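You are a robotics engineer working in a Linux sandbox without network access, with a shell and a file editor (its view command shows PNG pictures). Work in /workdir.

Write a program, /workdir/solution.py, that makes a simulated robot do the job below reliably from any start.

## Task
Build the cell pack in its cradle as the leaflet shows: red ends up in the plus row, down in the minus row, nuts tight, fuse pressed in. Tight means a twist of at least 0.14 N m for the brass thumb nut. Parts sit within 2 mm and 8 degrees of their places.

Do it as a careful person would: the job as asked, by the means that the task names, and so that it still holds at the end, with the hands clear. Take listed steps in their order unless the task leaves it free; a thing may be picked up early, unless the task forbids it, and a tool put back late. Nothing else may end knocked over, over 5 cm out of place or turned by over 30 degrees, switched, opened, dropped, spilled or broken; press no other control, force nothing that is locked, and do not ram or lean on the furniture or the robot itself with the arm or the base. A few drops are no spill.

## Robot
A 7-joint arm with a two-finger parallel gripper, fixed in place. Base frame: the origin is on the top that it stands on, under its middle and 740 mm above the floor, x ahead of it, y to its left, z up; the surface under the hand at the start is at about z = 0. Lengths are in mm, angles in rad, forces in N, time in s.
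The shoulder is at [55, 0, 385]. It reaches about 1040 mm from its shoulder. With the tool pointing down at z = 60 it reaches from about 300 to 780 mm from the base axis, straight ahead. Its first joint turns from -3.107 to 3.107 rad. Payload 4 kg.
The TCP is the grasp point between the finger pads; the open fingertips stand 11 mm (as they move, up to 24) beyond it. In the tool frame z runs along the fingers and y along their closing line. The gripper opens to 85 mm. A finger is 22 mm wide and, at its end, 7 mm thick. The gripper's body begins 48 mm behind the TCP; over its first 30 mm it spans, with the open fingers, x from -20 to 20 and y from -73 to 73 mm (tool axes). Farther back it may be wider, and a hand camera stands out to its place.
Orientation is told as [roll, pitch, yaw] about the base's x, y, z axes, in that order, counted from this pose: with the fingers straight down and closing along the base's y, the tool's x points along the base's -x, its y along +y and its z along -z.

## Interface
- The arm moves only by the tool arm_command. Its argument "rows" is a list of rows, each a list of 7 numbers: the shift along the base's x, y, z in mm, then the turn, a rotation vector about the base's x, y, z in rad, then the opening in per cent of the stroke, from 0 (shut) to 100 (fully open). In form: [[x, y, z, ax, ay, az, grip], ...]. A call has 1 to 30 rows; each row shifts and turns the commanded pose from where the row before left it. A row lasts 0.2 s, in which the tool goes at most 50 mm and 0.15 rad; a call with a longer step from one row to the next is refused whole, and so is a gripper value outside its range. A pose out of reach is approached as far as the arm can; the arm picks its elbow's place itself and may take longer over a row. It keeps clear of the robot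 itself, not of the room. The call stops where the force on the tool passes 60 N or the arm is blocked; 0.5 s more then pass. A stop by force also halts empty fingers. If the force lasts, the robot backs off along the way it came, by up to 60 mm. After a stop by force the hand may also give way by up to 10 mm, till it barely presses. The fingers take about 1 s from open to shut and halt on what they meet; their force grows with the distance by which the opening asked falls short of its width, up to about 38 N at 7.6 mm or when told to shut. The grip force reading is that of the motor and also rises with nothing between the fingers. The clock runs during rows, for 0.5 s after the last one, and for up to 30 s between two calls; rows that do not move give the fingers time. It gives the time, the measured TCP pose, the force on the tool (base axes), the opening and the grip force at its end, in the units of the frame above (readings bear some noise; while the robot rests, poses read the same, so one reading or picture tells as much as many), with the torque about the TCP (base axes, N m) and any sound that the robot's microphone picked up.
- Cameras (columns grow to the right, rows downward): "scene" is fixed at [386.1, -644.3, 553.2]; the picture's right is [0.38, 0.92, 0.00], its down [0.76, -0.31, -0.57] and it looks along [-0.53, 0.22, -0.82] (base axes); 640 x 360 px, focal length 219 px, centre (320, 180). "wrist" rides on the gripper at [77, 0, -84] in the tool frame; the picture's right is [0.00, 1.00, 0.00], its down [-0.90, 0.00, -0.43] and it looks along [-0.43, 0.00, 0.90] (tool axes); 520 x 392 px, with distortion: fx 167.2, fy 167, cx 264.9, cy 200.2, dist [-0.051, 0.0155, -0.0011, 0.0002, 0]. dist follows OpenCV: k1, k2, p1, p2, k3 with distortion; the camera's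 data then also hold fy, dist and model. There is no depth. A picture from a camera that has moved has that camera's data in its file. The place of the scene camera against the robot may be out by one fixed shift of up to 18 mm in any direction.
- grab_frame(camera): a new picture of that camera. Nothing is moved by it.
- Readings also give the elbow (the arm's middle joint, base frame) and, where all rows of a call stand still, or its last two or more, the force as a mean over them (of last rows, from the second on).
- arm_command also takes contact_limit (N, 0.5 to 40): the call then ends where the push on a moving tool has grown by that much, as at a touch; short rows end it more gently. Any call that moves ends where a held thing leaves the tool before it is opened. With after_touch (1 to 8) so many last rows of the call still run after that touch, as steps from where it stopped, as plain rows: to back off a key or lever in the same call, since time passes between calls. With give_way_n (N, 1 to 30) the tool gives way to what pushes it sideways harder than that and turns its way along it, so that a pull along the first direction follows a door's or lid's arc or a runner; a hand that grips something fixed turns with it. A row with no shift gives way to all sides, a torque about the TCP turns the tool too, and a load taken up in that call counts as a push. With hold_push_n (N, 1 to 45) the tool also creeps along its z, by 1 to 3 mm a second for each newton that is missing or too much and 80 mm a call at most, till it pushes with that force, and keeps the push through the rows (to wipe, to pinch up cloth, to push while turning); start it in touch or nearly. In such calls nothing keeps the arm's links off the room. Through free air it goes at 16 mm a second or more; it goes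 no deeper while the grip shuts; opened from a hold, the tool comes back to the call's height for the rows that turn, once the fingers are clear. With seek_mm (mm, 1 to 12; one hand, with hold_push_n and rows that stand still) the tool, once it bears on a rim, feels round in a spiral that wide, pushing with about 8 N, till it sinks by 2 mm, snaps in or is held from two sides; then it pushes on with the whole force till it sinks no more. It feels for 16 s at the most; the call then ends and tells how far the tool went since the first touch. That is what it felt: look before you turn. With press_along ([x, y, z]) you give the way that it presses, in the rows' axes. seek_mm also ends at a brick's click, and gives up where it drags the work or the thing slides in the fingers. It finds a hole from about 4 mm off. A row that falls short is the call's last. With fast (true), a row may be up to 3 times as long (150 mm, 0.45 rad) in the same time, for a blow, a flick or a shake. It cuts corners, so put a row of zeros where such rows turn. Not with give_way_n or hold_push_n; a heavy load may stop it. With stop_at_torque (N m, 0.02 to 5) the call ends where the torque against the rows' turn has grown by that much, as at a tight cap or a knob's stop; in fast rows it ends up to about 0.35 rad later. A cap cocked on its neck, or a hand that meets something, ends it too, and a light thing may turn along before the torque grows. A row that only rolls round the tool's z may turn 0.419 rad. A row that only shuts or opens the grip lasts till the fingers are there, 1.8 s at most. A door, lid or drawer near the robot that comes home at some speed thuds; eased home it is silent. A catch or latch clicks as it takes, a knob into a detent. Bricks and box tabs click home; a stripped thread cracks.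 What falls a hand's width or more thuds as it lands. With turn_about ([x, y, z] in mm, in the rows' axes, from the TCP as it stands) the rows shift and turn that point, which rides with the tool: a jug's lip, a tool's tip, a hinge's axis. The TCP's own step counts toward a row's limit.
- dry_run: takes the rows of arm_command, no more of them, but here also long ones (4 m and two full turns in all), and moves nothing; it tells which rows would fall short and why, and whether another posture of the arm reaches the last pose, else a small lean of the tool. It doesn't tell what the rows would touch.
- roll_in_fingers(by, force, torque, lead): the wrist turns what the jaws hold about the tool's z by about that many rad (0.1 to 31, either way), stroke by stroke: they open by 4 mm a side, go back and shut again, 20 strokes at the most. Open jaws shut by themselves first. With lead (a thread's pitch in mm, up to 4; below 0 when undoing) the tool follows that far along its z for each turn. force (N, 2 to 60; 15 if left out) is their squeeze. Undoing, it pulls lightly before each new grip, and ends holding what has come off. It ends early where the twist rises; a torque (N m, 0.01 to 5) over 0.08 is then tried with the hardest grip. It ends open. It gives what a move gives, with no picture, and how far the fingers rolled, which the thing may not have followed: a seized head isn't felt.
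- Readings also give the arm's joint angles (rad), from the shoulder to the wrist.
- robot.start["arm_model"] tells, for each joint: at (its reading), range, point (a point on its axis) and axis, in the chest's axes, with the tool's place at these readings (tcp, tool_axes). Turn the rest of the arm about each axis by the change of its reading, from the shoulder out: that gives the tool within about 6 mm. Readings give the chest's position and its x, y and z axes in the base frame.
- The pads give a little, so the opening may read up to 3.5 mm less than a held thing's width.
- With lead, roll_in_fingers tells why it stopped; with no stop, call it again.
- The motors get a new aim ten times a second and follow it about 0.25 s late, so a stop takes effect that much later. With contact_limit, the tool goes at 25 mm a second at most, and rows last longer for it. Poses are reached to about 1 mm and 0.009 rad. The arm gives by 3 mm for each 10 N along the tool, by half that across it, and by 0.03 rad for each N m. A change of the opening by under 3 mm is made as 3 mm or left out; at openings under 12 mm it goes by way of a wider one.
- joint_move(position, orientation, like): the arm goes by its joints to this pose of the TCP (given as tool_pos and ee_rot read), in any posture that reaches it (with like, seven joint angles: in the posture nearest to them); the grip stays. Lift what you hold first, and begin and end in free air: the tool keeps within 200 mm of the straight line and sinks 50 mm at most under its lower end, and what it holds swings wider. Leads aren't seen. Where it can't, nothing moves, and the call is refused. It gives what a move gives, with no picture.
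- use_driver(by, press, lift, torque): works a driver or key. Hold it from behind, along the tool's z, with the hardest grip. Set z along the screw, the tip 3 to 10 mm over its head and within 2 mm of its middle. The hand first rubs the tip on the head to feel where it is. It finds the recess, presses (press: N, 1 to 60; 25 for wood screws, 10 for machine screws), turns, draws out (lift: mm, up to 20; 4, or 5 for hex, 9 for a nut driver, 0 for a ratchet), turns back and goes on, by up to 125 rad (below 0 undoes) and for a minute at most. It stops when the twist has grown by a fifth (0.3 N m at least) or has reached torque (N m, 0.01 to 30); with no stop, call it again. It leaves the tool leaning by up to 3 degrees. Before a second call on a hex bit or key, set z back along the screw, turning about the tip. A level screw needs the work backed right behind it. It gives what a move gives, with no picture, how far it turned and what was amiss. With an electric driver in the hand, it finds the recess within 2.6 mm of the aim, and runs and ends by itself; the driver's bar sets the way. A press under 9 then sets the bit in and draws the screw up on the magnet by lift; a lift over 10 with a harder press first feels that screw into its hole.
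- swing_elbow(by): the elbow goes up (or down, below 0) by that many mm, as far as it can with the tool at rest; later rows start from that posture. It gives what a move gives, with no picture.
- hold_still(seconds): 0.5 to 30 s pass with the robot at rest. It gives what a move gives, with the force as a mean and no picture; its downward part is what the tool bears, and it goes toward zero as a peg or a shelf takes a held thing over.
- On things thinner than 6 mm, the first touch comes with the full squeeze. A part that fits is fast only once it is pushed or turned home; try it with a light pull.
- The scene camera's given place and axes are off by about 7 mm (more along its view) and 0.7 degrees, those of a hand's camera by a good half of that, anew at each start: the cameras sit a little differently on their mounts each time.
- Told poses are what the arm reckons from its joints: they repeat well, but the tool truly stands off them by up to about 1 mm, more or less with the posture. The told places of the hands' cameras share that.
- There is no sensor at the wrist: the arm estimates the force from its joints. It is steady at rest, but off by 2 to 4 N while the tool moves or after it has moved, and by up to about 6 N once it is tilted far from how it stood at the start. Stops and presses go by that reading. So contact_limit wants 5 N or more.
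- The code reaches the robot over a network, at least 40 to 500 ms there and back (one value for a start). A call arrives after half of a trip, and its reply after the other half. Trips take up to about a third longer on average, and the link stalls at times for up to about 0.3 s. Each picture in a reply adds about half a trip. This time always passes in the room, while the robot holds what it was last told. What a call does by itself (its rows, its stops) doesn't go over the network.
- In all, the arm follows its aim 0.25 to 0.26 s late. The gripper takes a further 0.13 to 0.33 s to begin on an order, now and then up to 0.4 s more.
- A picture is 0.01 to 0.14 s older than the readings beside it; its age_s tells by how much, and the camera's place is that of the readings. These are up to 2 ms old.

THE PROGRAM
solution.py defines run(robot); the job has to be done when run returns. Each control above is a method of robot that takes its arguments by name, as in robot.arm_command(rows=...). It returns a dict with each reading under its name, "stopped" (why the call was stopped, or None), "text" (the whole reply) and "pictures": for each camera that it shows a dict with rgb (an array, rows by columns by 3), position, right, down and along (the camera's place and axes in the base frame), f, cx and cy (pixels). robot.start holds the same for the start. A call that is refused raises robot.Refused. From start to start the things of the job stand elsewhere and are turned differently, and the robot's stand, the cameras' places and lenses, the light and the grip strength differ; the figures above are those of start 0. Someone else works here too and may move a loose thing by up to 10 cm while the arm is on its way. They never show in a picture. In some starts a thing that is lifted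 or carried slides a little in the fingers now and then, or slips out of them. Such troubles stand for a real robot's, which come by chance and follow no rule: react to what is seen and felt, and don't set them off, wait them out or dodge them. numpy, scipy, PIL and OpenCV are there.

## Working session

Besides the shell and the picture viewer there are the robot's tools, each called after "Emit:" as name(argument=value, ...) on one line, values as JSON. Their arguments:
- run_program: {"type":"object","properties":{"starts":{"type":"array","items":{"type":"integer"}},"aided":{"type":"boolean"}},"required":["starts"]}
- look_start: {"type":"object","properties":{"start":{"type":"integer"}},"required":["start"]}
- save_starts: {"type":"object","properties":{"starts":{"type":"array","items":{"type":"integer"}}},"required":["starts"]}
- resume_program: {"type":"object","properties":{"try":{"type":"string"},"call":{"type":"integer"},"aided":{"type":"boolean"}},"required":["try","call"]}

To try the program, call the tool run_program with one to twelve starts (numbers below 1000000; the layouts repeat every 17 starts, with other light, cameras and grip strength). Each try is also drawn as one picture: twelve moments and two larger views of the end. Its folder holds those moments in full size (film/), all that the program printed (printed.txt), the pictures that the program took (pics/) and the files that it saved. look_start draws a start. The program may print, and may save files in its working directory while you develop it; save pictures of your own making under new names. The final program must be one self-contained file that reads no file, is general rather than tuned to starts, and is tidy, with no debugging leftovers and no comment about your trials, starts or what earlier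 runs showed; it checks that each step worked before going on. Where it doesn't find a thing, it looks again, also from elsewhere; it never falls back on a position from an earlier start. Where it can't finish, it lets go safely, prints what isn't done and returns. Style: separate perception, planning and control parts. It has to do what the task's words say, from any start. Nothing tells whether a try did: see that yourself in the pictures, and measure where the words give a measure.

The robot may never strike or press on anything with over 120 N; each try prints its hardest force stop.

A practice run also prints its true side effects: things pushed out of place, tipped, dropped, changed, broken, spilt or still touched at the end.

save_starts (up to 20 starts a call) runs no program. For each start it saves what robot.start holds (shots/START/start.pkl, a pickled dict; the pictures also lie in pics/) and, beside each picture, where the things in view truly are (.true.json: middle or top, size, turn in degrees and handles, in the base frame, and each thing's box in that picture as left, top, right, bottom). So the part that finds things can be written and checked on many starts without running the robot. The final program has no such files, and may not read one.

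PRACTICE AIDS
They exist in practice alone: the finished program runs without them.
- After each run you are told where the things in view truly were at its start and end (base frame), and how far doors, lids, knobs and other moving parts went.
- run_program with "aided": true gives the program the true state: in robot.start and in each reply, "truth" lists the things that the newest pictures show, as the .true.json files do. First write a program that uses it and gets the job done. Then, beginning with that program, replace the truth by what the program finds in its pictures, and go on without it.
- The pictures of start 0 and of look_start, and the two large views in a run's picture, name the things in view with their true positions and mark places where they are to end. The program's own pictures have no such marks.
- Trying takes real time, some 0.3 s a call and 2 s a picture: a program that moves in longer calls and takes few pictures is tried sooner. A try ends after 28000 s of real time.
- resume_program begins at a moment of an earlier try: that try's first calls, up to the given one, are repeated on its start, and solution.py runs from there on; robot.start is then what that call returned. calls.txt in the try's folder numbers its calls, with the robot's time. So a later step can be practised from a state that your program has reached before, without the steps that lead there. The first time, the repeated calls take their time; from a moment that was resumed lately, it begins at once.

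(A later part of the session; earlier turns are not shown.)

```bash
cd /workdir && cat src/e_planning.py
```

```text
# =============================================================================
# Planning
# =============================================================================

SHOULDER, UPPER_ARM, FOREARM, WRIST = np.array([60.0, 0.0, 385.0]), 420.8, 314.4, 309.5
DOWN = turn(Y, PI)      # the tool at roll, pitch and yaw 0
CRUISE = 116.0          # only the leaflet stands higher than this on the bench
RELEASE = 5.0           # how far the fingers open to let go


# ---- the arm's reach and its ways -------------------------------------------

def tool_pose(angles):
    """The tool's pose for the joint angles of an arm whose elbow stands upright."""
    base, shoulder, elbow, roll, bend, twist = angles
    return (shift(SHOULDER) @ turn(Z, base) @ turn(Y, shoulder) @ shift(UPPER_ARM * Z) @ turn(Y, elbow)
            @ shift(FOREARM * Z) @ turn(Z, -roll) @ turn(Y, bend) @ turn(Z, PI - twist) @ shift(WRIST * Z))


def wrist_offset(tool):
    return tool[:3, 3] - WRIST * tool[:3, 2] - SHOULDER


def postures(tool):
    """The two sets of joint angles for a pose: the wrist may bend either way."""
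    wrist = wrist_offset(tool)
    span = np.clip(norm(wrist), UPPER_ARM - FOREARM + 1, UPPER_ARM + FOREARM - 1)
    elbow = math.acos((span ** 2 - UPPER_ARM ** 2 - FOREARM ** 2) / (2 * UPPER_ARM * FOREARM))
    shoulder = angle_between(Z, unit(wrist)) - math.asin(FOREARM * math.sin(elbow) / span)
    hand = (turn(Z, heading(wrist)) @ turn(Y, shoulder + elbow))[:3, :3].T @ tool[:3, :3]
    roll, bend, twist = -heading(hand[:, 2]), angle_between(Z, hand[:, 2]), heading(hand[2])
    return [np.array([heading(wrist), shoulder, elbow, wrap(roll + flip), bend * math.cos(flip), wrap(twist + flip)])
            for flip in (0, PI)]


def easiest_posture(tool):
    return min(postures(tool), key=lambda angles: 1.3 * angles[3] ** 2 + angles[5] ** 2)


def strain(tool):
    """0 for a pose that the arm reaches with ease, more near its limits, infinite beyond them."""
    span = norm(wrist_offset(tool))
    if not 262 < span < 724:
        return math.inf
    base, _, _, roll, bend, twist = np.abs(easiest_posture(tool))
    if base > 2.4 or roll > 2.4 or bend > 1.98 or twist > 2.9:
        return math.inf
    limits = ramp(span, 690, 724) + ramp(span, 300, 262) + ramp(twist, 2.2, 2.9)
    return 2 * limits + ramp(roll, 0.5, 2.4) + 0.1 * twist


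@lru_cache(maxsize=None)
def hand_skin(gap):
    return np.vstack([solid.surface(4.0 if solid.half.max() < 30 else 12.0)[0] for solid in hand_solids(gap)])


def raised(tool, skin, level=CRUISE):
    """The tool pose lifted, if need be, till none of the tool's points is below a level."""
    return shift(max(0.0, level - carry(tool, skin)[:, 2].min()) * Z) @ tool


def line(start, goal):
    """The straight path between two poses, as a function of 0 to 1."""
    offset, rotation = (goal - start)[:3, 3], rotation_between(start, goal)
    return lambda u: moved(start, u * offset, u * rotation)


def arc(start, joints, goal, skin, level):
    """A path above a level that keeps the joints within their ranges; `joints` are those at its start."""
    first = min(postures(start), key=lambda angles: abs(angles[3] - joints[4]) + abs(wrap(angles[5] - joints[6])))
    first[5] = joints[6] + wrap(first[5] - joints[6])
    last = easiest_posture(goal)
    stops = [first, last]
    if first[4] * last[4] < 0:      # the wrist passes its stretched pose, which it can only do unrolled
        stops[1:1] = [stop * (1, 1, 1, 0, 1, 1) for stop in stops]
    knots = np.cumsum([0, *(norm(np.diff(stops, axis=0)) + 1e-6)])
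    slips = [pose[:3, 3] - tool_pose(angles)[:3, 3] for pose, angles in ((start, first), (goal, last))]

    def path(u):
        pose = tool_pose([np.interp(u * knots[-1], knots, column) for column in np.transpose(stops)])
        pose[:3, 3] += (1 - u) * slips[0] + u * slips[1]
        pose[2, 3] = (1 - u) * start[2, 3] + u * goal[2, 3]
        return raised(pose, skin, level)
    return path


def stride(a, b, mm, rad=0.13):
    """How many rows of a given length the way between two poses takes."""
    return max(norm((b - a)[:3, 3]) / mm, norm(rotation_between(a, b)) / rad)


def steps(path, mm=42.0):
    """Poses along a path, one for each row of a call; the first and last steps are short."""
    knots = np.linspace(0, 1, 31)
    along = np.cumsum([0, *(stride(a, b, mm) + 1e-9 for a, b in itertools.pairwise(map(path, knots)))])
    if along[-1] < 1e-3:
        return []
    shares = np.cumsum([0.5, *[1.0] * math.floor(along[-1]), 0.5] if along[-1] > 0.5 else [1.0])
    return [path(u) for u in np.interp(shares / shares[-1] * along[-1], along, knots)]


def through(corners, mm):
    """Poses along straight lines from corner to corner."""
    return [pose for a, b in itertools.pairwise(corners) for pose in steps(line(a, b), mm)]


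def way_out(tool, gap):
    """The corners of a way up and aside, if a part of the hand is under the robot's foot; else none."""
    points, half = ROBOT_FOOT.local(carry(tool, hand_skin(round(gap)))), ROBOT_FOOT.half
    under = points[(np.abs(points[:, :2]) < half[:2]).all(1) & (points[:, 2] < 0)]
    if not len(under):
        return []
    exits = [side * (half @ side * side.sum() + 2 - (under @ side).min()) for side in (X, -X, Y, -Y)]
    knee = shift(max(-half[2] - 1 - under[:, 2].max(), 0) * Z) @ tool
    return [knee, shift(min(exits, key=norm)) @ knee]


def route(start, joints, goal, skin, solids):
    """Poses that lead up, across and down to a goal, as low as the tall solids allow."""
    tall, ways = [solid for solid in solids if solid.top > CRUISE], []
    for level in (CRUISE, 200, 300):
        first, last = raised(start, skin, level), raised(goal, skin, level)
        across = steps(arc(first, joints, last, skin, level))
        room = min((clearance(carry(pose, skin[::4]), tall, 15) for pose in across), default=15)
        ways.append((room, through([start, first], 25.0) + across + through([last, goal], 25.0)))
        if room >= 15:
            break
    return max(ways, key=lambda way: way[0])[1]


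def looking_down(point, yaw):
    return shift(point) @ turn(Z, yaw) @ DOWN


def viewpoint(tool, skin, solids):
    """The upright pose nearest to a given one that is reached with ease and keeps clear of the solids."""
    for level in (CRUISE, 200, 260, 320):
        tool = raised(tool, skin, level)
        wrist = wrist_offset(tool)
        flat, (near, far) = norm(wrist[:2]), (math.sqrt(max(span ** 2 - wrist[2] ** 2, 250 ** 2)) for span in (290, 690))
        tool = shift(wrist * (1, 1, 0) * (np.clip(flat, near, far) / flat - 1)) @ tool
        twist = easiest_posture(tool)[5]
        tool = moved(tool, 0 * Z, (np.clip(twist, -2.8, 2.8) - twist) * Z)
        if clearance(carry(tool, skin), solids, 12) >= 12:
            break
    return tool


# ---- grips ------------------------------------------------------------------

SLIGHT_TILTS = tuple(np.radians([0, -8, 8, -16, 16, -25, 25]))
ALL_TILTS = tuple(np.radians(range(-50, 51, 10)))


@dataclass
class Hold:
    """A place where a part can be held, and the ways to try there."""
    frame: np.ndarray       # on top of the part; the fingers close along its y
    width: float
    depths: tuple           # how far the pads reach down, the best first
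    offsets: tuple = (0,)   # of the pads along the frame's x, the best first
    tilts: tuple = SLIGHT_TILTS
    slack: float = 4.0      # how far below the width the opening may read


@dataclass
class Grip:
    hold: Hold
    tool: np.ndarray
    opening: float
    cost: float
    room_cost: float = None

    @cached_property
    def way(self):
        """The corners of the hand's way from the grip up to where it hovers."""
        corners = way_out(self.tool, self.opening) or [shift(25 * self.hold.frame[:3, 2]) @ self.tool]
        return [self.tool, *corners, raised(corners[-1], hand_skin(round(self.opening)))]


def lean_cost(tilt):
    return 2 * abs(tilt) + tilt ** 2


@lru_cache(maxsize=None)
def tool_at_origin(width, depth, tilt):
    """The tool closing along y and reaching so far below the origin, with the ends of its pads centred there."""
    tool = turn(Y, tilt) @ DOWN
    pad = carry(tool, [(x, 0, fingertip(width) - z) for x in np.linspace(-11, 11, 12) for z in range(0, 38, 2)])
    lowest = pad[:, 2].min()
    return shift(-pad[pad[:, 2] <= lowest + min(depth, 12), 0].mean(), 0, -lowest - depth) @ tool


def hold_across(part, point, across, tilts=SLIGHT_TILTS, slack=4.0):
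    """A hold from above on the slice of a part round a point, with the fingers closing along a direction."""
    frame = frame_at(point, Z, across)
    skin = carry(inv(frame), part.skin)
    skin = skin[np.abs(skin[:, 0]) < 11]
    (_, left, low), (_, right, high) = skin.min(0), skin.max(0)
    depths = tuple(round(min(share * (high - low), 20), 1) for share in (0.9, 0.6, 0.3))
    return Hold(frame @ shift(0, (left + right) / 2, high), round(right - left, 1), depths, (0,), tilts, slack)


def round_holds(part):
    _, y, z, _ = part.pose[:3].T
    width, half = 2 * part.shape.solids[0].half[0], part.shape.middle[2]
    if is_upright(part.pose, 0.7):
        top = frame_at(part.middle + half * z * np.sign(z[2]), z * np.sign(z[2]), y)
        depths = {"cell": (20, 14, 32), "sleeve": (16, 12, 30), "nut": (6.5,)}[part.kind]
        offsets, tilts = (0,) if part.kind == "nut" else (0, -5, 5), (*SLIGHT_TILTS, -0.7, 0.7, -0.9, 0.9)
        return [Hold(top @ turn(Z, n * PI / 12), width, depths, offsets, tilts) for n in range(12)]
    top = frame_at(part.middle, Z, unit(np.cross(Z, z))) @ shift(width / 2 * Z)
    return [Hold(top, width, (width - 1.5, width - 3), (0, 11 - half, half - 11), ALL_TILTS)]


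def fuse_holds(part):
    x, y, z, _ = part.pose[:3].T
    if abs(y[2]) < 0.7:
        return [hold_across(part, part.middle, axis, ALL_TILTS) for axis in (x, y, z) if abs(axis[2]) < 0.7]
    up = y * np.sign(y[2])
    top, depths = carry(part.pose, (FUSE_HEIGHT - 3) * Z) + up * FUSE_THICKNESS / 2, (FUSE_THICKNESS - 0.4,)
    ways = ((x, FUSE_WIDTH, 0, (0, -3, 3)), (x, FUSE_WIDTH, 7, (0,)), (z, FUSE_HEIGHT, 6, (0, -6, 6)))
    return [Hold(frame_at(top - below * z, up, across), width, depths, offsets, ALL_TILTS)
            for across, width, below, offsets in ways]


def bar_holds(part):
    x, y, z, _ = part.pose[:3].T
    if z[2] > 0.75:
        return [Hold(frame_at(carry(part.pose, 15 * Z), z, y), 12, (14.2, 11, 7), (0, -5, 5))]
    by_post = Hold(frame_at(carry(part.pose, 16 * Z), Z, x) @ shift(5.8 * Z), 11.6, (10.5,), (0, -1.5, 1.5))
    return [by_post] + [hold_across(part, part.middle, axis) for axis in (y, z) if abs(axis[2]) < 0.75]


def plate_holds(part):
    _, y, z, _ = part.pose[:3].T
    height, width, depths = (8, 56, (11, 7, 5)) if part.kind == "grid" else (3, 54, (5.2, 2.2))
    return [Hold(frame_at(carry(part.pose, height * Z), z, y), width, depths, (0, -20, 20, -40, 40))] if z[2] > 0.7 else []


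def holds(part):
    """Where a part can be held as it lies, so that it stays as it is in the fingers."""
    by_kind = {"fuse": fuse_holds, "grid": plate_holds, "board": plate_holds, "plus bar": bar_holds, "minus bar": bar_holds}
    return by_kind.get(part.kind, round_holds)(part)


def rough_holds(part):
    """Level holds across a part's middle, from any side; it may turn as the fingers shut."""
    first = heading(part.pose[:3, part.shape.long_axis])
    options = [hold_across(part, part.middle, carry(turn(Z, first + n * PI / 8), Y), slack=math.inf) for n in range(8)]
    return [hold for hold in options if hold.width < 70]


def grips(options):
    """All the grips that are worth trying at some holds, the plainest first."""
    found, narrowest = [], min((hold.width for hold in options), default=0)
    for hold in options:
        for frame in (hold.frame, hold.frame @ turn(Z, PI)):
            ways = itertools.product(enumerate(hold.depths), enumerate(hold.offsets), hold.tilts)
            for (shallowness, depth), (rank, offset), tilt in ways:
                tool = frame @ shift(offset * X) @ tool_at_origin(hold.width, depth, tilt)
                cost = shallowness + 0.8 * ((rank + 1) // 2) + lean_cost(tilt) + (hold.width - narrowest) / 20
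                found += [Grip(hold, tool, hold.width + margin, cost + extra) for margin, extra in ((14, 0), (7, 0.6))]
    return sorted(found, key=lambda grip: grip.cost)


def crowding(poses, gap, solids):
    """A cost for how near the hand comes to things at a pose and on its way there; infinite if it would touch."""
    skin, cost = hand_skin(round(gap)), 0.0
    swept = np.vstack([carry(poses[0], skin)] + [carry(pose, skin[n % 2::2]) for n, pose in enumerate(poses[1:])])
    fingers = norm(swept - poses[0][:3, 3]) < 90
    for room in itertools.chain(clearances(swept[fingers], solids, 8), clearances(swept[~fingers], solids, 12)):
        if room < 0.3:
            return math.inf
        cost += max(2 / (room + 0.5) - 0.2, 0)
    return cost


# ---- transfers --------------------------------------------------------------

# How a part may be put down between two grips, and how it then comes to lie.
STOPOVERS = {
    "cell": [(UPRIGHT, UPRIGHT), (UPSIDE_DOWN, UPSIDE_DOWN), (ON_SIDE, ON_SIDE)],
    "sleeve": [(UPRIGHT, UPRIGHT), (ON_SIDE, ON_SIDE)],
    "grid": [(UPRIGHT, UPRIGHT)],
    "bar": [(turn(X, 0.4), UPRIGHT), (turn(X, 0.9), UPRIGHT), (turn(X, 2.35), ON_SIDE)],
    "board": [(UPRIGHT, UPRIGHT)],
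    "nut": [(UPRIGHT, UPRIGHT), (turn(X, 0.5), UPRIGHT)],
    "fuse": [(tilt, ON_SIDE) for tilt in (ON_SIDE, turn(X, 0.8), turn(X, 2.35), turn(Y, 0.7) @ ON_SIDE)],
}


@dataclass
class Transfer:
    part: Part
    grip: Grip
    place: Place
    target: np.ndarray          # the part's pose as it is let go
    cost: float
    outcome: np.ndarray = None  # the pose to which it should fall from there

    @property
    def release(self):
        return self.target @ inv(self.part.pose) @ self.grip.tool


def cheapest(transfers):
    return min(filter(None, transfers), key=lambda transfer: transfer.cost, default=None)


class Planner:
    """Chooses how to hold a part and where to take it."""
    FAIR_COST = 9.0     # above this a stopover may be the safer way

    def __init__(self, bench):
        self.bench = bench
        self.failed = []    # tool poses of grips that led to trouble

    def transfer(self, part, places, solids=None, options=None):
        """The best way to bring a part to one of the places, or None."""
        solids, best, bound = solids or self.bench.solids(without=part), None, math.inf
        for grip in grips(holds(part)) if options is None else options:
            if grip.cost >= bound:
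                break
            if grip.room_cost is None:
                grip.room_cost = self.room_cost(part, grip, solids)
            if grip.cost + grip.room_cost >= bound:
                continue
            for option in sorted(self.endings(part, grip, places), key=lambda option: option.cost):
                if option.cost < bound:
                    leaving = [shift(height * Z) @ option.release for height in (0, 20, 50)]
                    option.cost += crowding(leaving, grip.hold.width + RELEASE - 1, solids)
                if option.cost < bound:
                    best, bound = option, option.cost
        return best

    def room_cost(self, part, grip, solids):
        """What it costs to reach a grip among the other things."""
        cost = strain(grip.tool) + 5 * sum(np.allclose(grip.tool, tool, atol=[0.2, 0.2, 0.2, 8]) for tool in self.failed)
        if cost == math.inf or (grip.way[1] - grip.tool)[2, 3] < 12:
            return math.inf
        cost += crowding([*grip.way[:-1], shift(25 * Z) @ grip.way[-2]], grip.opening, solids)
        if cost == math.inf or clearance(carry(grip.tool, hand_skin(round(grip.hold.width) + 2)), part.solids()) < 0.2:
            return math.inf
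        return cost + strain(grip.way[-1]) / 2

    def endings(self, part, grip, places):
        """The transfers to the places with one grip; a round part may end turned about its axis."""
        for place in places:
            for target in place.targets(self.bench):
                axis, spins = target[:3, 2], [0.0]
                if part.kind in ROUND_KINDS:
                    closing = (target @ inv(part.pose) @ grip.tool)[:3, 1]
                    across = self.bench.pose[:3, 1] if is_upright(target) else np.cross(Z, axis)
                    first = math.atan2(np.cross(closing, across) @ axis, closing @ across)
                    spins = first + np.arange(place.spins) * 2 * PI / place.spins
                for spin in spins:
                    option = Transfer(part, grip, place, target @ turn(Z, spin), grip.cost + grip.room_cost)
                    lean = angle_between(option.release[:3, 2], -Z)
                    if lean < place.lean:
                        option.cost += lean_cost(lean) + strain(option.release)
                        yield option

    def free_spots(self, part):
        """Points of the work board with room for a part and the hand, the handiest first."""
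        points = plane_grid(self.bench.pose, (-300, 301), (-70, 171), BOARD_TOP, 10.0)
        things = [solid for solid in self.bench.solids(without=part) if solid.top > BOARD_TOP + 1]
        room = np.min([solid.distance(points + height * Z) for solid in things for height in (4, 70)], 0) - part.shape.radius
        score = 100 + np.minimum(room, 50) - 0.1 * np.abs(norm((points - SHOULDER)[..., :2]) - 430)
        return [points[spot] for spot in best_peaks(score * (room > 3), 4, 7) if room[spot] > 3]

    def stopover(self, part, places):
        """A transfer to a free spot, from where the part can be taken anew and brought to one of the places."""
        solids, ways, options = self.bench.solids(without=part), grips(holds(part)), []
        for spot, (tilt, rest) in itertools.product(self.free_spots(part), STOPOVERS[part.kind.split()[-1]]):
            standing = part.kind in ROUND_KINDS and is_upright(tilt)
            for yaw in np.arange(1 if standing else 8) * PI / 4:
                frame = shift(spot) @ turn(Z, yaw)
                pose = frame @ shift(4 * (tilt is not rest) * Z) @ laid(part.kind, tilt)
                place = Place(None, part.kind, inv(self.bench.pose) @ pose, spins=12 if standing else 2)
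                first = self.transfer(part, [place], solids, ways)
                if first:
                    first.outcome = frame @ laid(part.kind, rest)
                    second = self.transfer(Part(part.kind, first.outcome), places, solids)
                    first.cost += 2 + (second.cost if second else 100)
                    options.append(first)
            if any(option.cost < 100 for option in options):
                break
        return cheapest(options)

    def clear_away(self, part):
        """A transfer that takes a part anyhow to a free spot, where it can settle."""
        resting = laid(part.kind, shift(-part.pose[:3, 3]) @ part.pose)
        places = [Place(None, part.kind, inv(self.bench.pose) @ shift(spot) @ turn(Z, n * PI / 2) @ resting)
                  for spot in self.free_spots(part) for n in range(4)]
        return self.transfer(part, places, options=grips(rough_holds(part)))

    def next_transfer(self, parts, places):
        """Straight to a place if that goes well, else by a stopover, else what makes room for one."""
        direct = cheapest(self.transfer(part, places) for part in parts)
        if direct and direct.cost < self.FAIR_COST:
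            return direct
        transfer = (cheapest([direct, *(self.stopover(part, places) for part in parts)])
                    or cheapest(map(self.clear_away, parts)))
        if transfer:
            return transfer
        gaps = {other: clearance(part.skin, other.solids(), 40) for part in parts[:1] for other in self.bench.loose}
        blockers = sorted((other for other, gap in gaps.items() if gap < 40 and other not in parts), key=gaps.get)
        return next(filter(None, map(self.clear_away, blockers)), None)


def parts_for(places, bench):
    """Groups of the loose parts that may go to some places, in the order in which to use them."""
    parts = [part for part in bench.loose if part.kind == places[0].kind]
    if places[0].kind != "cell":
        return [parts]
    ready = [part for part in parts if part.pose[2, 2] * places[0].pose[2, 2] > 0.75]
    lying = [part for part in parts if abs(part.pose[2, 2]) <= 0.75]
    return [ready, lying] if len(ready) >= len(places) else [lying, ready or parts]
```

```bash
cd /workdir && cat src/f_control.py src/g_job.py
```

```text
# =============================================================================
# Control
# =============================================================================

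class Trouble(Exception):
    """A step didn't work out as planned."""


class Mishap(Trouble):
    """Trouble for which the plan is not to blame."""


class Arm:
    """The robot's controls, in terms of poses.

    The arm stops up to a millimetre off its commanded pose, now one way and now
    another. So moves start from `aim`, a running mean of where it stands.
    """
    STROKE = 85.0

    def __init__(self, robot):
        self.robot, self.camera = robot, Camera()
        self.opening = self.STROKE
        self.obstacles = ROBOT_BASE
        self.held = None        # the part in the fingers, with its pose in the tool frame
        self.held_gap = 0.0
        self.take(robot.start)

    def take(self, reply, commanded=None):
        self.reply, self.stopped = reply, reply["stopped"]
        self.pose = shift(reply["tool_pos"]) @ turn(Rotation.from_euler("xyz", reply["ee_rot"]).as_rotvec()) @ DOWN
        self.gap, self.joints = reply["finger_gap"], reply["joint angles"]
        if commanded is None or self.stopped or norm((commanded - self.pose)[:3, 3]) > 4:
            self.aim, self.readings = self.pose, 1
        else:
            self.readings = min(self.readings + 1, 4)
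            self.aim = line(commanded, self.pose)(1 / self.readings)

    def call(self, control, commanded=None, **arguments):
        try:
            self.take(control(**arguments), commanded)
        except self.robot.Refused as refusal:
            raise Trouble(f"a move was refused ({refusal})") from refusal
        if self.held and (self.gap < self.held_gap - 3.5 or "left the tool" in (self.stopped or "")):
            kind, self.held = self.held.kind, None
            raise Mishap(f"the {kind} slipped out of the fingers")

    @property
    def height(self):
        return self.pose[2, 3]

    @property
    def skin(self):
        """Points on the hand and on what it holds, in the tool frame."""
        skins = [hand_skin(round(gap)) for gap in (self.gap, max(self.gap, self.opening))]
        return np.vstack(skins + ([self.held.skin] if self.held else []))

    def look(self):
        picture = self.robot.grab_frame(camera="wrist")["pictures"]["wrist"]
        return View(picture, self.camera, self.pose, self.gap)

    def follow(self, poses, still=0, **options):
        """Go through poses and then stand still for some rows. False if the arm was stopped."""
        poses = [line(a, b)(n / count) for a, b in itertools.pairwise([self.aim, *poses])
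                 for count in [math.floor(stride(a, b, 49.0, 0.147)) + 1] for n in range(1, count + 1)]
        poses += [poses[-1] if poses else self.aim] * still
        grip = 100 * self.opening / self.STROKE
        yields = "hold_push_n" in options
        for first in range(0, len(poses), 30):
            batch = poses[first:first + 30]
            rows = [np.r_[(b - a)[:3, 3], rotation_between(a, b), grip].round(5).tolist()
                    for a, b in itertools.pairwise([self.aim, *batch])]
            self.call(self.robot.arm_command, None if yields else batch[-1], rows=rows, **options)
            if self.stopped:
                return False
        return True

    def go(self, goal, mm=15.0, **options):
        return self.follow(through([self.aim, goal], mm), **options)

    def lower(self, height, mm, force):
        """Go straight down to a height of the TCP. False if the tool met something first."""
        return self.go(shift((height - self.aim[2, 3]) * Z) @ self.aim, mm, contact_limit=force)

    def press(self, force, rows, **options):
        self.follow([], still=rows, hold_push_n=force, press_along=[0, 0, -1], **options)

    def rise(self, level=CRUISE):
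        corners = [self.aim, *way_out(self.aim, self.gap)]
        self.follow(through([*corners, raised(corners[-1], self.skin, level)], 20.0))

    def travel(self, goal):
        """Go up, across and down to a pose."""
        corners = [self.aim, *way_out(self.aim, self.gap)]
        poses = through(corners, 8.0) + route(corners[-1], self.joints, goal, self.skin, self.obstacles)
        if not self.follow(poses, still=1):
            raise Trouble(f"the arm was stopped on its way ({self.stopped})")
        if norm((goal - self.pose)[:3, 3]) > 4:
            self.go(goal)
        if norm((goal - self.pose)[:3, 3]) > 5:
            raise Trouble("a pose is out of reach")

    def set_opening(self, opening):
        self.opening = min(opening, self.STROKE)
        self.follow([], still=2)

    def grasp(self, part, hold):
        """Shut the fingers on a part; they bring it to their middle."""
        self.set_opening(0)
        if not max(hold.width - hold.slack, 1) < self.gap < hold.width + 2:
            raise Trouble(f"the fingers didn't get the {part.kind}")
        pose = inv(self.pose) @ part.pose
        self.held = Part(part.kind, shift(-carry(pose, part.shape.middle)[1] * Y) @ pose)
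        self.held_gap = self.gap

    def release(self):
        self.held = None
        self.set_opening(self.gap + RELEASE + 1)
        self.rise()


class Scout:
    """Takes the hand camera about to find things and to check them."""
    # Viewpoints over the bench: x, y, z and the heading in which the camera looks.
    FIRST_ROUND = ([(x, 30, 190, -PI / 2) for x in (-230, -70, 90, 250)]
                   + [(x, 20, 190, PI / 2) for x in (250, 90, -70, -230)])
    SECOND_ROUND = ([(x, 110, 190, 0.0) for x in (-300, -110, 80, 270)]
                    + [(x, -140, 190, PI) for x in (360, 170, -20, -210)])

    def __init__(self, arm):
        self.arm, self.bench = arm, None

    def view_from(self, tool):
        self.arm.opening = Arm.STROKE
        self.arm.travel(viewpoint(tool, self.arm.skin, self.arm.obstacles))
        return self.arm.look()

    def views_from(self, points):
        return [self.view_from(self.bench.pose @ looking_down(point[:3], point[3])) for point in points]

    def views_round(self, point):
        """Pictures of a point from three sides, as near as is safe."""
        twists = sorted((-1.7, 0.0, 1.7), reverse=self.arm.joints[6] > 0)
        return [self.view_from(looking_down(point * (1, 1, 0), heading(point - SHOULDER) + PI + twist)) for twist in twists]

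    def find_bench(self):
        """Find the cradle, fit the camera to its marks and list the parts."""
        ahead = 0.6 * heading(wrist_offset(self.arm.pose))
        for azimuth in (ahead, 0.7, -1.1, 0.0, 1.5, -1.9):
            view = self.view_from(turn(Z, azimuth) @ looking_down((440, 0, 330), PI))
            balance_colours(self.arm.camera, [view])
            found = locate_cradle(view)
            found = found and locate_cradle(self.view_from(found[0] @ looking_down((0, 0, 200), -PI / 2)))
            views = found and self.calibration_views(found[0])
            if views:
                self.list_parts(views)
                return self.bench
        raise Trouble("the cradle is nowhere to be seen")

    def calibration_views(self, pose):
        """Views of a bench that lies about at a pose; None unless the camera could be fitted to them."""
        camera, self.bench = self.arm.camera, Bench(pose)
        self.arm.obstacles = self.bench.fixtures()
        views = self.views_from([(55, 0, 135, -PI / 2), (-55, 0, 135, -PI / 2), *self.FIRST_ROUND,
                                 (-55, 0, 135, PI / 2), (55, 0, 135, PI / 2)])
        balance_colours(camera, views, self.bench)
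        centred = centre_mount(camera, views[0], views[-2])
        self.bench.pose = pose if centred is None else centred
        if calibrate(camera, views, self.bench) > 0.6:
            return views
        camera.mount_error = np.eye(4)
        return None

    def list_parts(self, views, expected=(), thorough=False):
        """Note where the loose parts lie, with more views if some are missing or doubtful."""
        bench = self.bench
        wanted = Counter(place.kind for place in bench.open_places(PLACES))
        bench.loose = [] if thorough else find_parts(views, bench, wanted, expected)
        if sum(part.score > 0.55 for part in bench.loose) < wanted.total():
            bench.loose = find_parts(views + self.views_from(self.SECOND_ROUND), bench, wanted, expected)

    def survey(self, places, thorough):
        """List the parts anew; some may be in the given places."""
        expected = [Part(place.kind, shift(height * Z) @ place.targets(self.bench)[0])
                    for place in places for height in (0, min(place.entry / 2, 6))]
        self.list_parts(self.views_from(self.FIRST_ROUND), expected, thorough)

    def inspect(self, part):
        """Measure a part closely."""
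        views = self.views_round(part.middle)
        seen = search(views, part, self.bench)
        note("inspect", part=part, seen=seen, views=views)
        if seen.score < 0.4:
            raise Mishap(f"the {part.kind} isn't where it was")
        part.pose, part.score = levelled(seen, self.bench).pose, seen.score

    def hover(self, part, grip):
        """Bring the hand over a grip and make sure that the part is still there."""
        arm, planned = self.arm, part.middle
        arm.opening = grip.opening
        arm.travel(grip.way[-1])
        view = arm.look()
        seen = search([view], part, self.bench, (3, 3, 0.1, 0.002, 0.002, 0.05))
        note("hover", part=part, seen=seen, views=[view])
        if seen.score < 0.4 or norm(seen.middle - planned) > 2.5:
            self.inspect(part)
            if norm(part.middle - planned) > 2.5:
                raise Mishap(f"the {part.kind} isn't where it was")
            arm.opening = grip.opening
            arm.travel(grip.way[-1])

    def shows_in_place(self, part, place):
        """Does a part that was just let go sit in its place? If one picture leaves doubt, three more decide."""
        def shown_by(views, spread):
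            seen = measure(views, part, self.bench, spread)
            note("after", part=part, seen=seen, views=views)
            return seen.score > 0.45 and place.holds(seen, self.bench)
        return (shown_by([self.arm.look()], (1, 1, 0.5, 0.01, 0.01, 0.02))
                or shown_by(self.views_round(part.middle), (2, 2, 2, 0.03, 0.03, 0.03)))


class Fitter:
    """What the hand does with a part."""
    NUT_TORQUE = 0.3        # N m; the least that counts as tight is 0.14

    def __init__(self, arm, bench):
        self.arm, self.bench = arm, bench
        self.origin = None      # the pose from which the held part was taken

    def carry_out(self, transfer):
        """Take the part under the hand, bring it to its place and let go of it."""
        place, threaded = transfer.place, transfer.place.threads(transfer.part, self.bench)
        self.pick(transfer.part, transfer.grip)
        if place.name is None:
            self.set_down(transfer.target)
            return
        way = {"nut": self.start_nut, "fuse": self.press_fuse}.get(place.kind, self.insert)
        if not threaded and not any(way(self.line_up(transfer.target, place.entry), place.entry) for _ in range(3)):
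            raise Trouble(f"the {place.name} doesn't go in")
        if place.kind == "nut":
            self.tighten(place)
        self.arm.release()

    def pick(self, part, grip):
        arm = self.arm
        tool, *corners = grip.way[:-1]
        arm.follow(through([arm.aim, *corners[::-1]], 10.0) + through([corners[0], tool], 4.0), contact_limit=9)
        if norm((tool - arm.pose)[:3, 3]) > (2 if arm.stopped else 4):
            raise Trouble(f"the fingers didn't get down to the {part.kind}")
        arm.grasp(part, grip.hold)
        note("shut", arm=arm, goal=tool)
        self.bench.loose.remove(part)
        self.origin = part.pose

    def line_up(self, target, entry):
        """Bring the held part just over what it goes into. Returns the height of the TCP at its seat."""
        arm = self.arm
        arm.travel(raised(target @ inv(arm.held.pose), arm.skin, ROD_TOP + 8))
        view = arm.look()
        before = arm.held  # dev
        arm.held = measure_held(view, arm.held, self.bench)
        offset = seat_shift(view, self.bench, target[:3, 3], Part(arm.held.kind, view.tool @ arm.held.pose))
        tool = shift(offset) @ target @ inv(arm.held.pose)
        note("hand", view=view, before=before, held=arm.held, offset=offset, tool=tool)
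        arm.go(shift((entry + 8) * Z) @ tool)
        arm.go(shift((entry + 3) * Z) @ tool, 3.0, contact_limit=12)
        return tool[2, 3]

    def insert(self, seat, entry):
        """Lower the held part, feeling round where it bears on a rim. True if it came to its seat."""
        arm = self.arm
        if arm.lower(seat + max(entry - 12, -3), 1.5, 12) and arm.height > seat + 1.5:
            arm.lower(seat - 3, 3.0, 12)
        note("touch", arm=arm)
        seated = arm.height < seat + 1.5
        for feeling in ({"give_way_n": 3}, {"seek_mm": 2.5}, {"give_way_n": 3}):
            if not seated:
                arm.press(12, 5, **feeling)
                note(f"press {feeling}", arm=arm)
                if arm.height > seat + 1.5:
                    arm.lower(seat - 3, 3.0, 8)
                    note("down", arm=arm)
                seated = arm.height < seat + min(entry / 2, 4)
        return seated

    def start_nut(self, seat, entry):
        """Set the held nut on its rod. True if the rod went into its bore."""
        arm = self.arm
        arm.lower(seat, 1.0, 6)
        note("touch", arm=arm)
        if arm.height > seat + entry - 2.5:
            arm.press(8, 3, seek_mm=2.5)
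            note("seek", arm=arm)
        return arm.height < seat + entry - 2.5

    def tighten(self, place):
        """Turn the held nut down its rod till it is tight."""
        arm = self.arm
        centre, seat = carry(arm.pose, arm.held.middle), carry(place.targets(self.bench)[0], arm.held.shape.middle)
        grip, lowest = np.array([*centre[:2], arm.height]), arm.height - (centre - seat)[2] - 1
        arm.held = None
        for _ in range(8):
            arm.call(arm.robot.roll_in_fingers, by=8, force=15, torque=self.NUT_TORQUE, lead=NUT_PITCH)
            arm.opening = arm.gap
            note("roll", arm=arm)
            if twist_reached(arm.stopped, self.NUT_TORQUE) > 0.2:
                return
            if arm.stopped:
                break
            grip[2] = max(grip[2] - NUT_PITCH * arm.reply["fingers rolled"] / (2 * PI), lowest)
            arm.go(looking_down(grip, heading(-arm.pose[:3, 0])))
        raise Trouble(f"the {place.name} didn't come tight ({arm.stopped})")

    def press_fuse(self, seat, entry):
        """Find the slot with a light push, then press the held fuse home. True if it snapped in."""
        arm = self.arm
        arm.lower(seat, 1.0, 7)
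        note("touch", arm=arm)
        if arm.height < seat + 2.5:     # the blades met neither the holder nor its springs
            return False
        arm.press(6, 6)
        note("press6", arm=arm)
        rim = arm.height
        arm.press(15, 8)
        note("press15", arm=arm)
        if arm.height > rim - 0.7:
            arm.press(15, 3, seek_mm=2.5)
            note("seek", arm=arm)
        for force in (28, 40):
            if arm.height < rim - 0.7 and "snap" not in arm.reply.get("heard", ""):
                arm.press(force, 10)
                note(f"press{force}", arm=arm)
        return "snap" in arm.reply.get("heard", "")

    def set_down(self, target):
        """Lower the held part to a pose, or till it meets something, and let go."""
        seat = self.line_up(target, 6)
        for _ in range(2):
            if self.arm.height > seat + 1:
                self.arm.lower(seat - 3, 1.5, 7)
                note("set down", arm=self.arm)
        self.arm.release()

    def let_go(self):
        """Free the hand safely: a held part goes back to where it was, or else straight down."""
        try:
            if self.arm.held:
                self.set_down(self.origin)
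        except Trouble:
            if self.arm.held:
                self.arm.lower(0, 4.0, 8)
        finally:
            self.arm.release()


def twist_reached(reason, asked):
    """The twist in N m that the reason for the end of a roll tells of."""
    told = re.search(r"at about ([\d.]+) N m", reason or "")
    return float(told[1]) if told else asked * ("torque asked for" in (reason or ""))


# =============================================================================
# The job
# =============================================================================

class Job:
    TROUBLES_PER_STEP = 8

    def __init__(self, arm, scout, bench):
        self.scout, self.bench = scout, bench
        self.planner, self.fitter = Planner(bench), Fitter(arm, bench)

    def do_step(self, step):
        """Fill the places of one step of the leaflet."""
        troubles = 0
        for _ in range(3 * len(step) + 2 * self.TROUBLES_PER_STEP):
            if not self.bench.open_places(step):
                return
            note("checkpoint", job=self, name=self.bench.open_places(step)[0].name)
            try:
                self.move(self.choose(self.bench.open_places(step)), step)
            except Trouble as trouble:
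                note("trouble", trouble=trouble, arm=self.scout.arm)
                troubles += 1
                if troubles > self.TROUBLES_PER_STEP:
                    raise
                print(f"Looking again: {trouble}.")
                self.fitter.let_go()
                self.take_stock(step, thorough=troubles % 3 == 0)
        raise Trouble(f"no way was found to bring the {step[0].kind} to its place")

    def choose(self, places):
        """The next transfer: straight to a place if that can be done, else to a stopover."""
        groups = parts_for(places, self.bench)
        for place, part in itertools.product(places, self.bench.loose):
            if place.threads(part, self.bench):
                places, groups = [place], [[part]]
        for parts in groups:
            for part in parts:
                if not (part.kind in ROUND_KINDS and is_upright(part.pose, 0.02) and part.score > 0.55):
                    self.scout.inspect(part)
            transfer = self.planner.next_transfer(parts, places)
            if transfer:
                return transfer
        raise Trouble(f"no {places[0].kind} is seen where the fingers can get at it")

    def move(self, transfer, step):
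        """Carry a transfer out and check what came of it."""
        bench, place, part = self.bench, transfer.place, Part(transfer.part.kind, transfer.target)
        note("plan", transfer=transfer)
        try:
            self.scout.hover(transfer.part, transfer.grip)
            self.fitter.carry_out(transfer)
        except Trouble as trouble:
            if not isinstance(trouble, Mishap):
                self.planner.failed.append(transfer.grip.tool)
            raise
        if place.name is None:
            bench.loose.append(part if transfer.outcome is None else Part(part.kind, transfer.outcome))
        elif self.scout.shows_in_place(part, place):
            bench.built[place.name] = part
        else:
            self.take_stock(step, thorough=False)
            strays = sum(other.kind == part.kind for other in bench.loose)
            if place.name not in bench.built and strays < sum(other.kind == part.kind for other in bench.open_places(PLACES)):
                print(f"The {place.name} was felt to go in and lies nowhere else, but it doesn't show clearly.")
                bench.built[place.name] = part

    def take_stock(self, step, thorough):
        """See where the parts are now; one that sits in its place counts as built in, but for a nut."""
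        bench = self.bench
        self.scout.survey(bench.open_places(step), thorough)
        for place in bench.open_places(step):
            for part in bench.loose:
                if place.holds(part, bench) and part.kind != "nut":
                    bench.loose.remove(part)
                    bench.built[place.name] = part
                    break


def run(robot):
    arm = Arm(robot)
    scout, job = Scout(arm), None
    try:
        job = Job(arm, scout, scout.find_bench())
        for step in STEPS:
            job.do_step(step)
        print("The cell pack is built.")
    except Trouble as trouble:
        missing = job.bench.open_places(PLACES) if job else PLACES
        print(f"Stopped: {trouble}. Not done: {', '.join(place.name for place in missing)}.")
    with contextlib.suppress(Trouble):
        if arm.held:
            job.fitter.let_go()
        arm.set_opening(arm.gap + RELEASE)
        arm.rise(200)
```

```bash
cd /workdir && cat src/y_dev.py dev.sh build.sh ed.py rv.py t10.py t9.py tdbg.py res.py
```

```text
# ---- dev only ----
import pickle, base64
_N = [0]; _CALLS = [0]; _STATE = None; _STOP = None
def _f(v, d=1): return '[' + ' '.join(f'{x:.{d}f}' for x in np.ravel(v)) + ']'
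def _log(*a):
    with open('log.txt', 'a') as f: print(*a, file=f)
def _overlay(tag, v, items, solids=(), out=360):
    sh, pose = items[0]
    u = v.project(carry(pose, sh.middle)); r = max(np.abs(v.project(carry(pose, sh.skin)) - u).max() + 10, 30)
    k = out / (2 * r); M = np.array([[k, 0, out / 2 - k * u[0]], [0, k, out / 2 - k * u[1]]])
    im = cv2.warpAffine(np.clip(v.image(), 0, 255).astype(np.uint8)[:, :, ::-1].copy(), M, (out, out), flags=cv2.INTER_CUBIC)
    for sh, pose in items:
        e = visible_edges(v, sh, pose, solids)
        if len(e[0]):
            mt = match_edges(v, e, pose, 1.5)
            for p, h in zip(v.project(mt.points), mt.hits()):
                cv2.circle(im, tuple(np.round((k * (p - u) + out / 2) * 4).astype(int)), 4, (0, 255, 0) if h else (255, 0, 255), -1, cv2.LINE_AA, 2)
    cv2.imwrite(f'ov{v.number:04d}_{tag}.png', im)
def _delta(A, B, about, axes=np.eye(3)):
    return _f((carry(B, about) - carry(A, about)) @ axes, 1) + _f(rotation_between(A, B) @ axes * 1000, 0)
_SKIP = ('mean force', 'stopped', 'text', 'clock', 'tool_pos', 'ee_rot', 'contact_force', 'wrist_torque', 'finger_gap', 'grip_force', 'joint angles', 'elbow', 'chest position', 'chest axes', 'truth', 'pictures', "joints allow a turn about the tool's z of")
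def _say(a):
    r = a.reply
    return ' '.join(map(str, [(a.stopped or '').replace('the force on the tool changed by as much as was asked', 'CONTACT|').split('|')[0][:200].replace('stopped in ', ''), 'F' + _f(r['contact_force']), 'Tz', r['wrist_torque'][2], 'gap', a.gap, 't', r['clock'], '#%d' % _CALLS[0],
            {k: v for k, v in r.items() if k not in _SKIP and not k.startswith('stopped')} or '']))
_GOAL = [np.eye(4)]; _TRUTH = [None]
def _truth(v, p):
    T = [t for t in v.truth or [] if p.kind.split()[-1] in t['name'].split()[-1]]
    if T:
        t = min(T, key=lambda t: norm(t['centre'] - p.middle)); d = t['centre'] - p.middle
        _log('   true - believed', _f(d), 'in tool', _f(d @ v.tool[:3, :3]), 'tilt', t['tilt'], 'vs %.0f' % np.degrees(angle_between(p.pose[:3, 2], Z)))
def note(tag, **k):
    g = k.get
    if tag == 'checkpoint':
        j = g('job'); a = j.scout.arm
        st = dict(pose=j.bench.pose, loose=[(p.kind, p.pose, p.score) for p in j.bench.loose], built={n: (p.kind, p.pose) for n, p in j.bench.built.items()}, mount=a.camera.mount_error, gains=a.camera.gains, opening=a.opening, call=_CALLS[0], name=g('name'), failed=j.planner.failed)
        with open('states.pkl', 'ab') as f: pickle.dump(st, f)
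        if _STOP and g('name').startswith(_STOP): raise SystemExit
    elif tag == 'plan':
        t = g('transfer')
        _log('\nPLAN', t.place.name or 'STAGE ' + t.part.kind, _f(t.part.middle), 'cost %.2f' % t.cost, 'tilt %.2f %.2f' % (angle_between(t.grip.tool[:3, 2], -Z), angle_between(t.release[:3, 2], -Z)),
             'twist %.2f %.2f' % (easiest_posture(t.grip.tool)[5], easiest_posture(t.release)[5]), '#%d' % _CALLS[0])
    elif tag in ('hover', 'after', 'inspect'):
        p, s = g('part'), g('seen')
        _log(tag + ('3' if tag == 'after' and len(g('views')) > 1 else ''), 'score %.2f' % s.score, _delta(p.pose, s.pose, p.shape.middle))
        if tag != 'after': _truth(g('views')[-1], s)
        for v in g('views'): _overlay(tag, v, [(s.shape, s.pose)])
    elif tag == 'hand':
        v = g('view'); h = g('held'); _GOAL[0] = g('tool')
        _log(tag, 'share %.2f' % h.score, _delta(g('before').pose, h.pose, h.shape.middle), 'seat', _f(g('offset')[:2]), '#%d' % _CALLS[0])
        _truth(v, Part(h.kind, v.tool @ g('before').pose))
        _overlay(tag, v, [(h.shape, v.tool @ h.pose)])
    elif tag == 'slide':
        _log('slide %.2f -> %.2f drop %.1f' % (g('share'), g('slid'), g('drop')))
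    elif tag == 'trouble':
        _log('TROUBLE', g('trouble'), _f(g('arm').pose[:3, 3]), _say(g('arm')))
    elif tag == 'candidates':
        with open('cands.pkl', 'ab') as f: pickle.dump((_CALLS[0], [(p.kind, p.pose, p.score) for p in g('parts')]), f)
    elif g('arm') is not None:
        _log(tag, _delta(g('goal') if g('goal') is not None else _GOAL[0], g('arm').pose, 0 * Z), _say(g('arm')))
    else:
        _log(tag, k)
class _Counting:
    def __init__(self, robot): self._r = robot
    def __getattr__(self, n):
        x = getattr(self._r, n)
        if n in ('start', 'Refused'): return x
        def call(**k):
            r = x(**k); _CALLS[0] += 1; _TRUTH[0] = r.get('truth')
            if n != 'grab_frame':
                with open('replies.txt', 'a') as f: print(_CALLS[0], n, {a: (b if a != 'rows' else len(b)) for a, b in k.items()}, {a: b for a, b in r.items() if a not in ('text', 'truth', 'pictures', 'chest axes', 'chest position')}, file=f)
                for key in r:
                    if 'sound' in key or 'heard' in key: _log('  SOUND', r[key], '#%d' % _CALLS[0])
            return r
        return call
_look = Arm.look
def _lk(self):
    v = _look(self); v.number = _CALLS[0]; v.truth = _TRUTH[0]
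    with open('views.pkl', 'ab') as f: pickle.dump((v.number, v.told, v.tool, v.gap, v.truth), f)
    return v
Arm.look = _lk
_lp = Scout.list_parts
def _lparts(self, *a):
    _lp(self, *a)
    _log('LIST #%d t' % _CALLS[0], self.arm.reply['clock'], ' '.join('%s%s%d' % (p.kind[:2], _f(p.middle, 0), p.score * 100) for p in self.bench.loose))
Scout.list_parts = _lparts
_run = run
def run(robot):
    robot = _Counting(robot)
    if _STATE:
        st = pickle.loads(base64.b64decode(_STATE)); _CALLS[0] = st['call']
        def restore(self):
            self.bench = Bench(st['pose'], [Part(*p) for p in st['loose']], {n: Part(*p) for n, p in st['built'].items()})
            self.arm.camera.mount_error, self.arm.camera.gains, self.arm.opening = st['mount'], st['gains'], st['opening']
            self.arm.obstacles = self.bench.fixtures()
            return self.bench
        Scout.find_bench = restore
        if 'tool_pos' not in robot.start:
            robot._r.start.update(robot._r.hold_still(seconds=0.5)); _CALLS[0] += 1
    try: _run(robot)
    except SystemExit: pass
cat src/[a-y]_*.py > solution.py
cat src/[a-x]_*.py > solution.py
def sub(f,a,b):
    import glob
    f=glob.glob(f'src/{f}_*.py')[0] if len(f)==1 else f
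    s=open(f).read(); assert s.count(a)==1,(f,a[:60],s.count(a)); open(f,'w').write(s.replace(a,b))
def between(f,a,z,b):
    "replace from a up to (not including) z"
    import glob
    f=glob.glob(f'src/{f}_*.py')[0] if len(f)==1 else f
    s=open(f).read(); assert s.count(a)==1,(f,a[:60],s.count(a)); i=s.index(a); j=s.index(z,i+1) if z else len(s); open(f,'w').write(s[:i]+b+s[j:])
# helpers to rebuild Views from a dev run
from ov import *
import pickle
def loadall(f):
    f=open(f,'rb'); S=[]
    try:
        while 1: S.append(pickle.load(f))
    except EOFError: return S
def runviews(run,state=-1):
    d=glob.glob(f'runs/{run}*')[0]; S=loadall(d+'/states.pkl'); st=S[state]
    cam=Camera(); cam.mount_error,cam.gains=st['mount'],st['gains']
    b=Bench(st['pose'],[Part(*p) for p in st['loose']],{n:Part(*p) for n,p in st['built'].items()})
    fs=sorted(glob.glob(d+'/pics/*wrist*.png')); L=loadall(d+'/views.pkl'); V={}
    fs=fs[len(fs)-len(L):]
    for f,(n,told,tool,gap,*tr) in zip(fs,L):
        V[n]=View(load(f),cam,tool,gap); V[n].file=f; V[n].truth=tr[0] if tr else None
    return cam,V,b,S
def ortho(v,frame,xs,ys,z,k=12):
    P=plane_grid(frame,xs,ys,z,1/k); u=v.project(P).astype(np.float32)
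    return np.clip(cv2.remap(v.image(),u,None,cv2.INTER_CUBIC),0,255).astype(np.uint8)[::-1,:,::-1].copy()
# t10.py RUN lo hi : find_parts on the views between calls lo..hi
from rv import *
run=sys.argv[1]; lo,hi=map(int,sys.argv[2:4])
cam,V,b,S=runviews(run); st=[s for s in S if s['call']>=hi][0] if any(s['call']>=hi for s in S) else S[-1]
b.built={n:Part(*p) for n,p in st['built'].items()}
vs=[v for n,v in V.items() if lo<=n<=hi]; C=[]
def note(tag,**k): C.extend(k['parts'])
import t1; t1.note=note
t=time.time(); b.loose=find_parts(vs,b,Counter(p.kind for p in b.open_places(PLACES))); print(len(vs),'views %.0fs'%(time.time()-t))
for p in b.loose: print(p.kind,p.middle.round(1),'%.2f'%p.score,'z',p.pose[:3,2].round(2))
if len(sys.argv)>4:
    k=sys.argv[4]
    for p in sorted([p for p in C if p.kind==k],key=lambda p:-p.score)[:6]: print('  cand',p.middle.round(1),'%.2f'%p.score,'z',p.pose[:3,2].round(2))
    step=[s for s in STEPS if s[0].kind==k and b.open_places(s)][0]; t=time.time()
    for parts in parts_for(b.open_places(step),b):
        tr=Planner(b).next_transfer(parts,b.open_places(step))
        if tr: print('plan',tr.part.kind,tr.place.name,'%.1f'%tr.cost,'w',tr.grip.hold.width,tr.grip.hold.slack,'z',tr.grip.tool[:3,2].round(2),tr.release[:3,2].round(2),'to',tr.target[:3,3].round(),tr.target[:3,2].round(2),'%.0fs'%(time.time()-t)); break
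    if len(sys.argv)>5:
        from tdbg import why
        p=[p for p in b.loose if p.kind==k][0]; why(p,b,holds(p)); why(p,b,rough_holds(p))
# t9.py RUN x y z lo hi [size]: crops round a point from the nearest views between calls lo..hi
from rv import *
run=sys.argv[1]; p=np.array(list(map(float,sys.argv[2:5]))); lo,hi=map(int,sys.argv[5:7]); size=float(sys.argv[7]) if len(sys.argv)>7 else 70
cam,V,b,S=runviews(run)
vs=nearest_views([v for n,v in V.items() if lo<=n<=hi],p,6); ims=[]
for v in vs:
    u=v.project(p); r=size*167/norm(v.eye-p); k=330/(2*r); M=np.array([[k,0,165-k*u[0]],[0,k,165-k*u[1]]])
    ims.append(cv2.warpAffine(np.clip(v.image(),0,255).astype(np.uint8)[:,:,::-1].copy(),M,(330,330),flags=cv2.INTER_CUBIC))
mont(ims,'v/a.png',3)
from ov import *
import pickle
def why(part,b,hs):
    P=Planner(b); solids=b.solids(without=part); C=Counter(); ok=[]
    for g in grips(hs):
        key=(g.hold.width,)
        if strain(g.tool)==math.inf: C[key+('strain',)]+=1; continue
        if (g.way[1]-g.tool)[2,3]<12: C[key+('headroom',)]+=1; continue
        sk=hand_skin(round(g.opening)); poses=[*g.way[:-1],shift(25*Z)@g.way[-2]]
        hit=[(i,n) for n,p in enumerate(poses) for i,s in enumerate(solids) if s.distance(carry(p,sk)).min()<0.3]
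        if hit: i,n=hit[0]; C[key+('hit',tuple(solids[i].pose[:3,3].round().tolist()),n)]+=1; continue
        c=P.room_cost(part,g,solids)
        C[key+('ok' if c<math.inf else 'self/hover',)]+=1
        if c<math.inf: ok.append((round(g.cost+c,1),g.tool[:3,2].round(2).tolist(),g.tool[:3,1].round(2).tolist(),g.tool[:3,3].round().tolist()))
    for k,v in C.most_common(12): print(' ',k,v)
    for o in sorted(ok)[:4]: print('  ',o)
if __name__=='__main__':
    cam,vs,b=quick(3); b.loose=[levelled(Part(*p),b) for p in pickle.load(open(f'v/parts3.pkl','rb'))]
    b.loose=[p for p in b.loose if p.kind!='cell']
    p=min([p for p in b.loose if p.kind=='sleeve'],key=lambda p:p.middle[0]); print(p.middle)
    why(p,b,holds(p))
# usage: res.py RUN NAME [STOP] [extra.py]: builds solution.py that resumes at the checkpoint
import sys,pickle,base64,glob
f=open(glob.glob(f'runs/{sys.argv[1]}*')[0]+'/states.pkl','rb'); S=[]
try:
    while 1: S.append(pickle.load(f))
except EOFError: pass
c=[s for s in S if s['name']==sys.argv[2] or str(s['call'])==sys.argv[2]]
if not c: print([(s['name'],s['call']) for s in S]); sys.exit()
s=c[0]; src=''.join(open(g).read() for g in sorted(glob.glob('src/[a-y]_*.py')))
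src+=f"\n_STATE={base64.b64encode(pickle.dumps(s))!r}\n"
if len(sys.argv)>3 and sys.argv[3]!='-': src+=f"_STOP={sys.argv[3]!r}\n"
if len(sys.argv)>4: src+=open(sys.argv[4]).read()
open('solution.py','w').write(src); print('call',s['call'])
```

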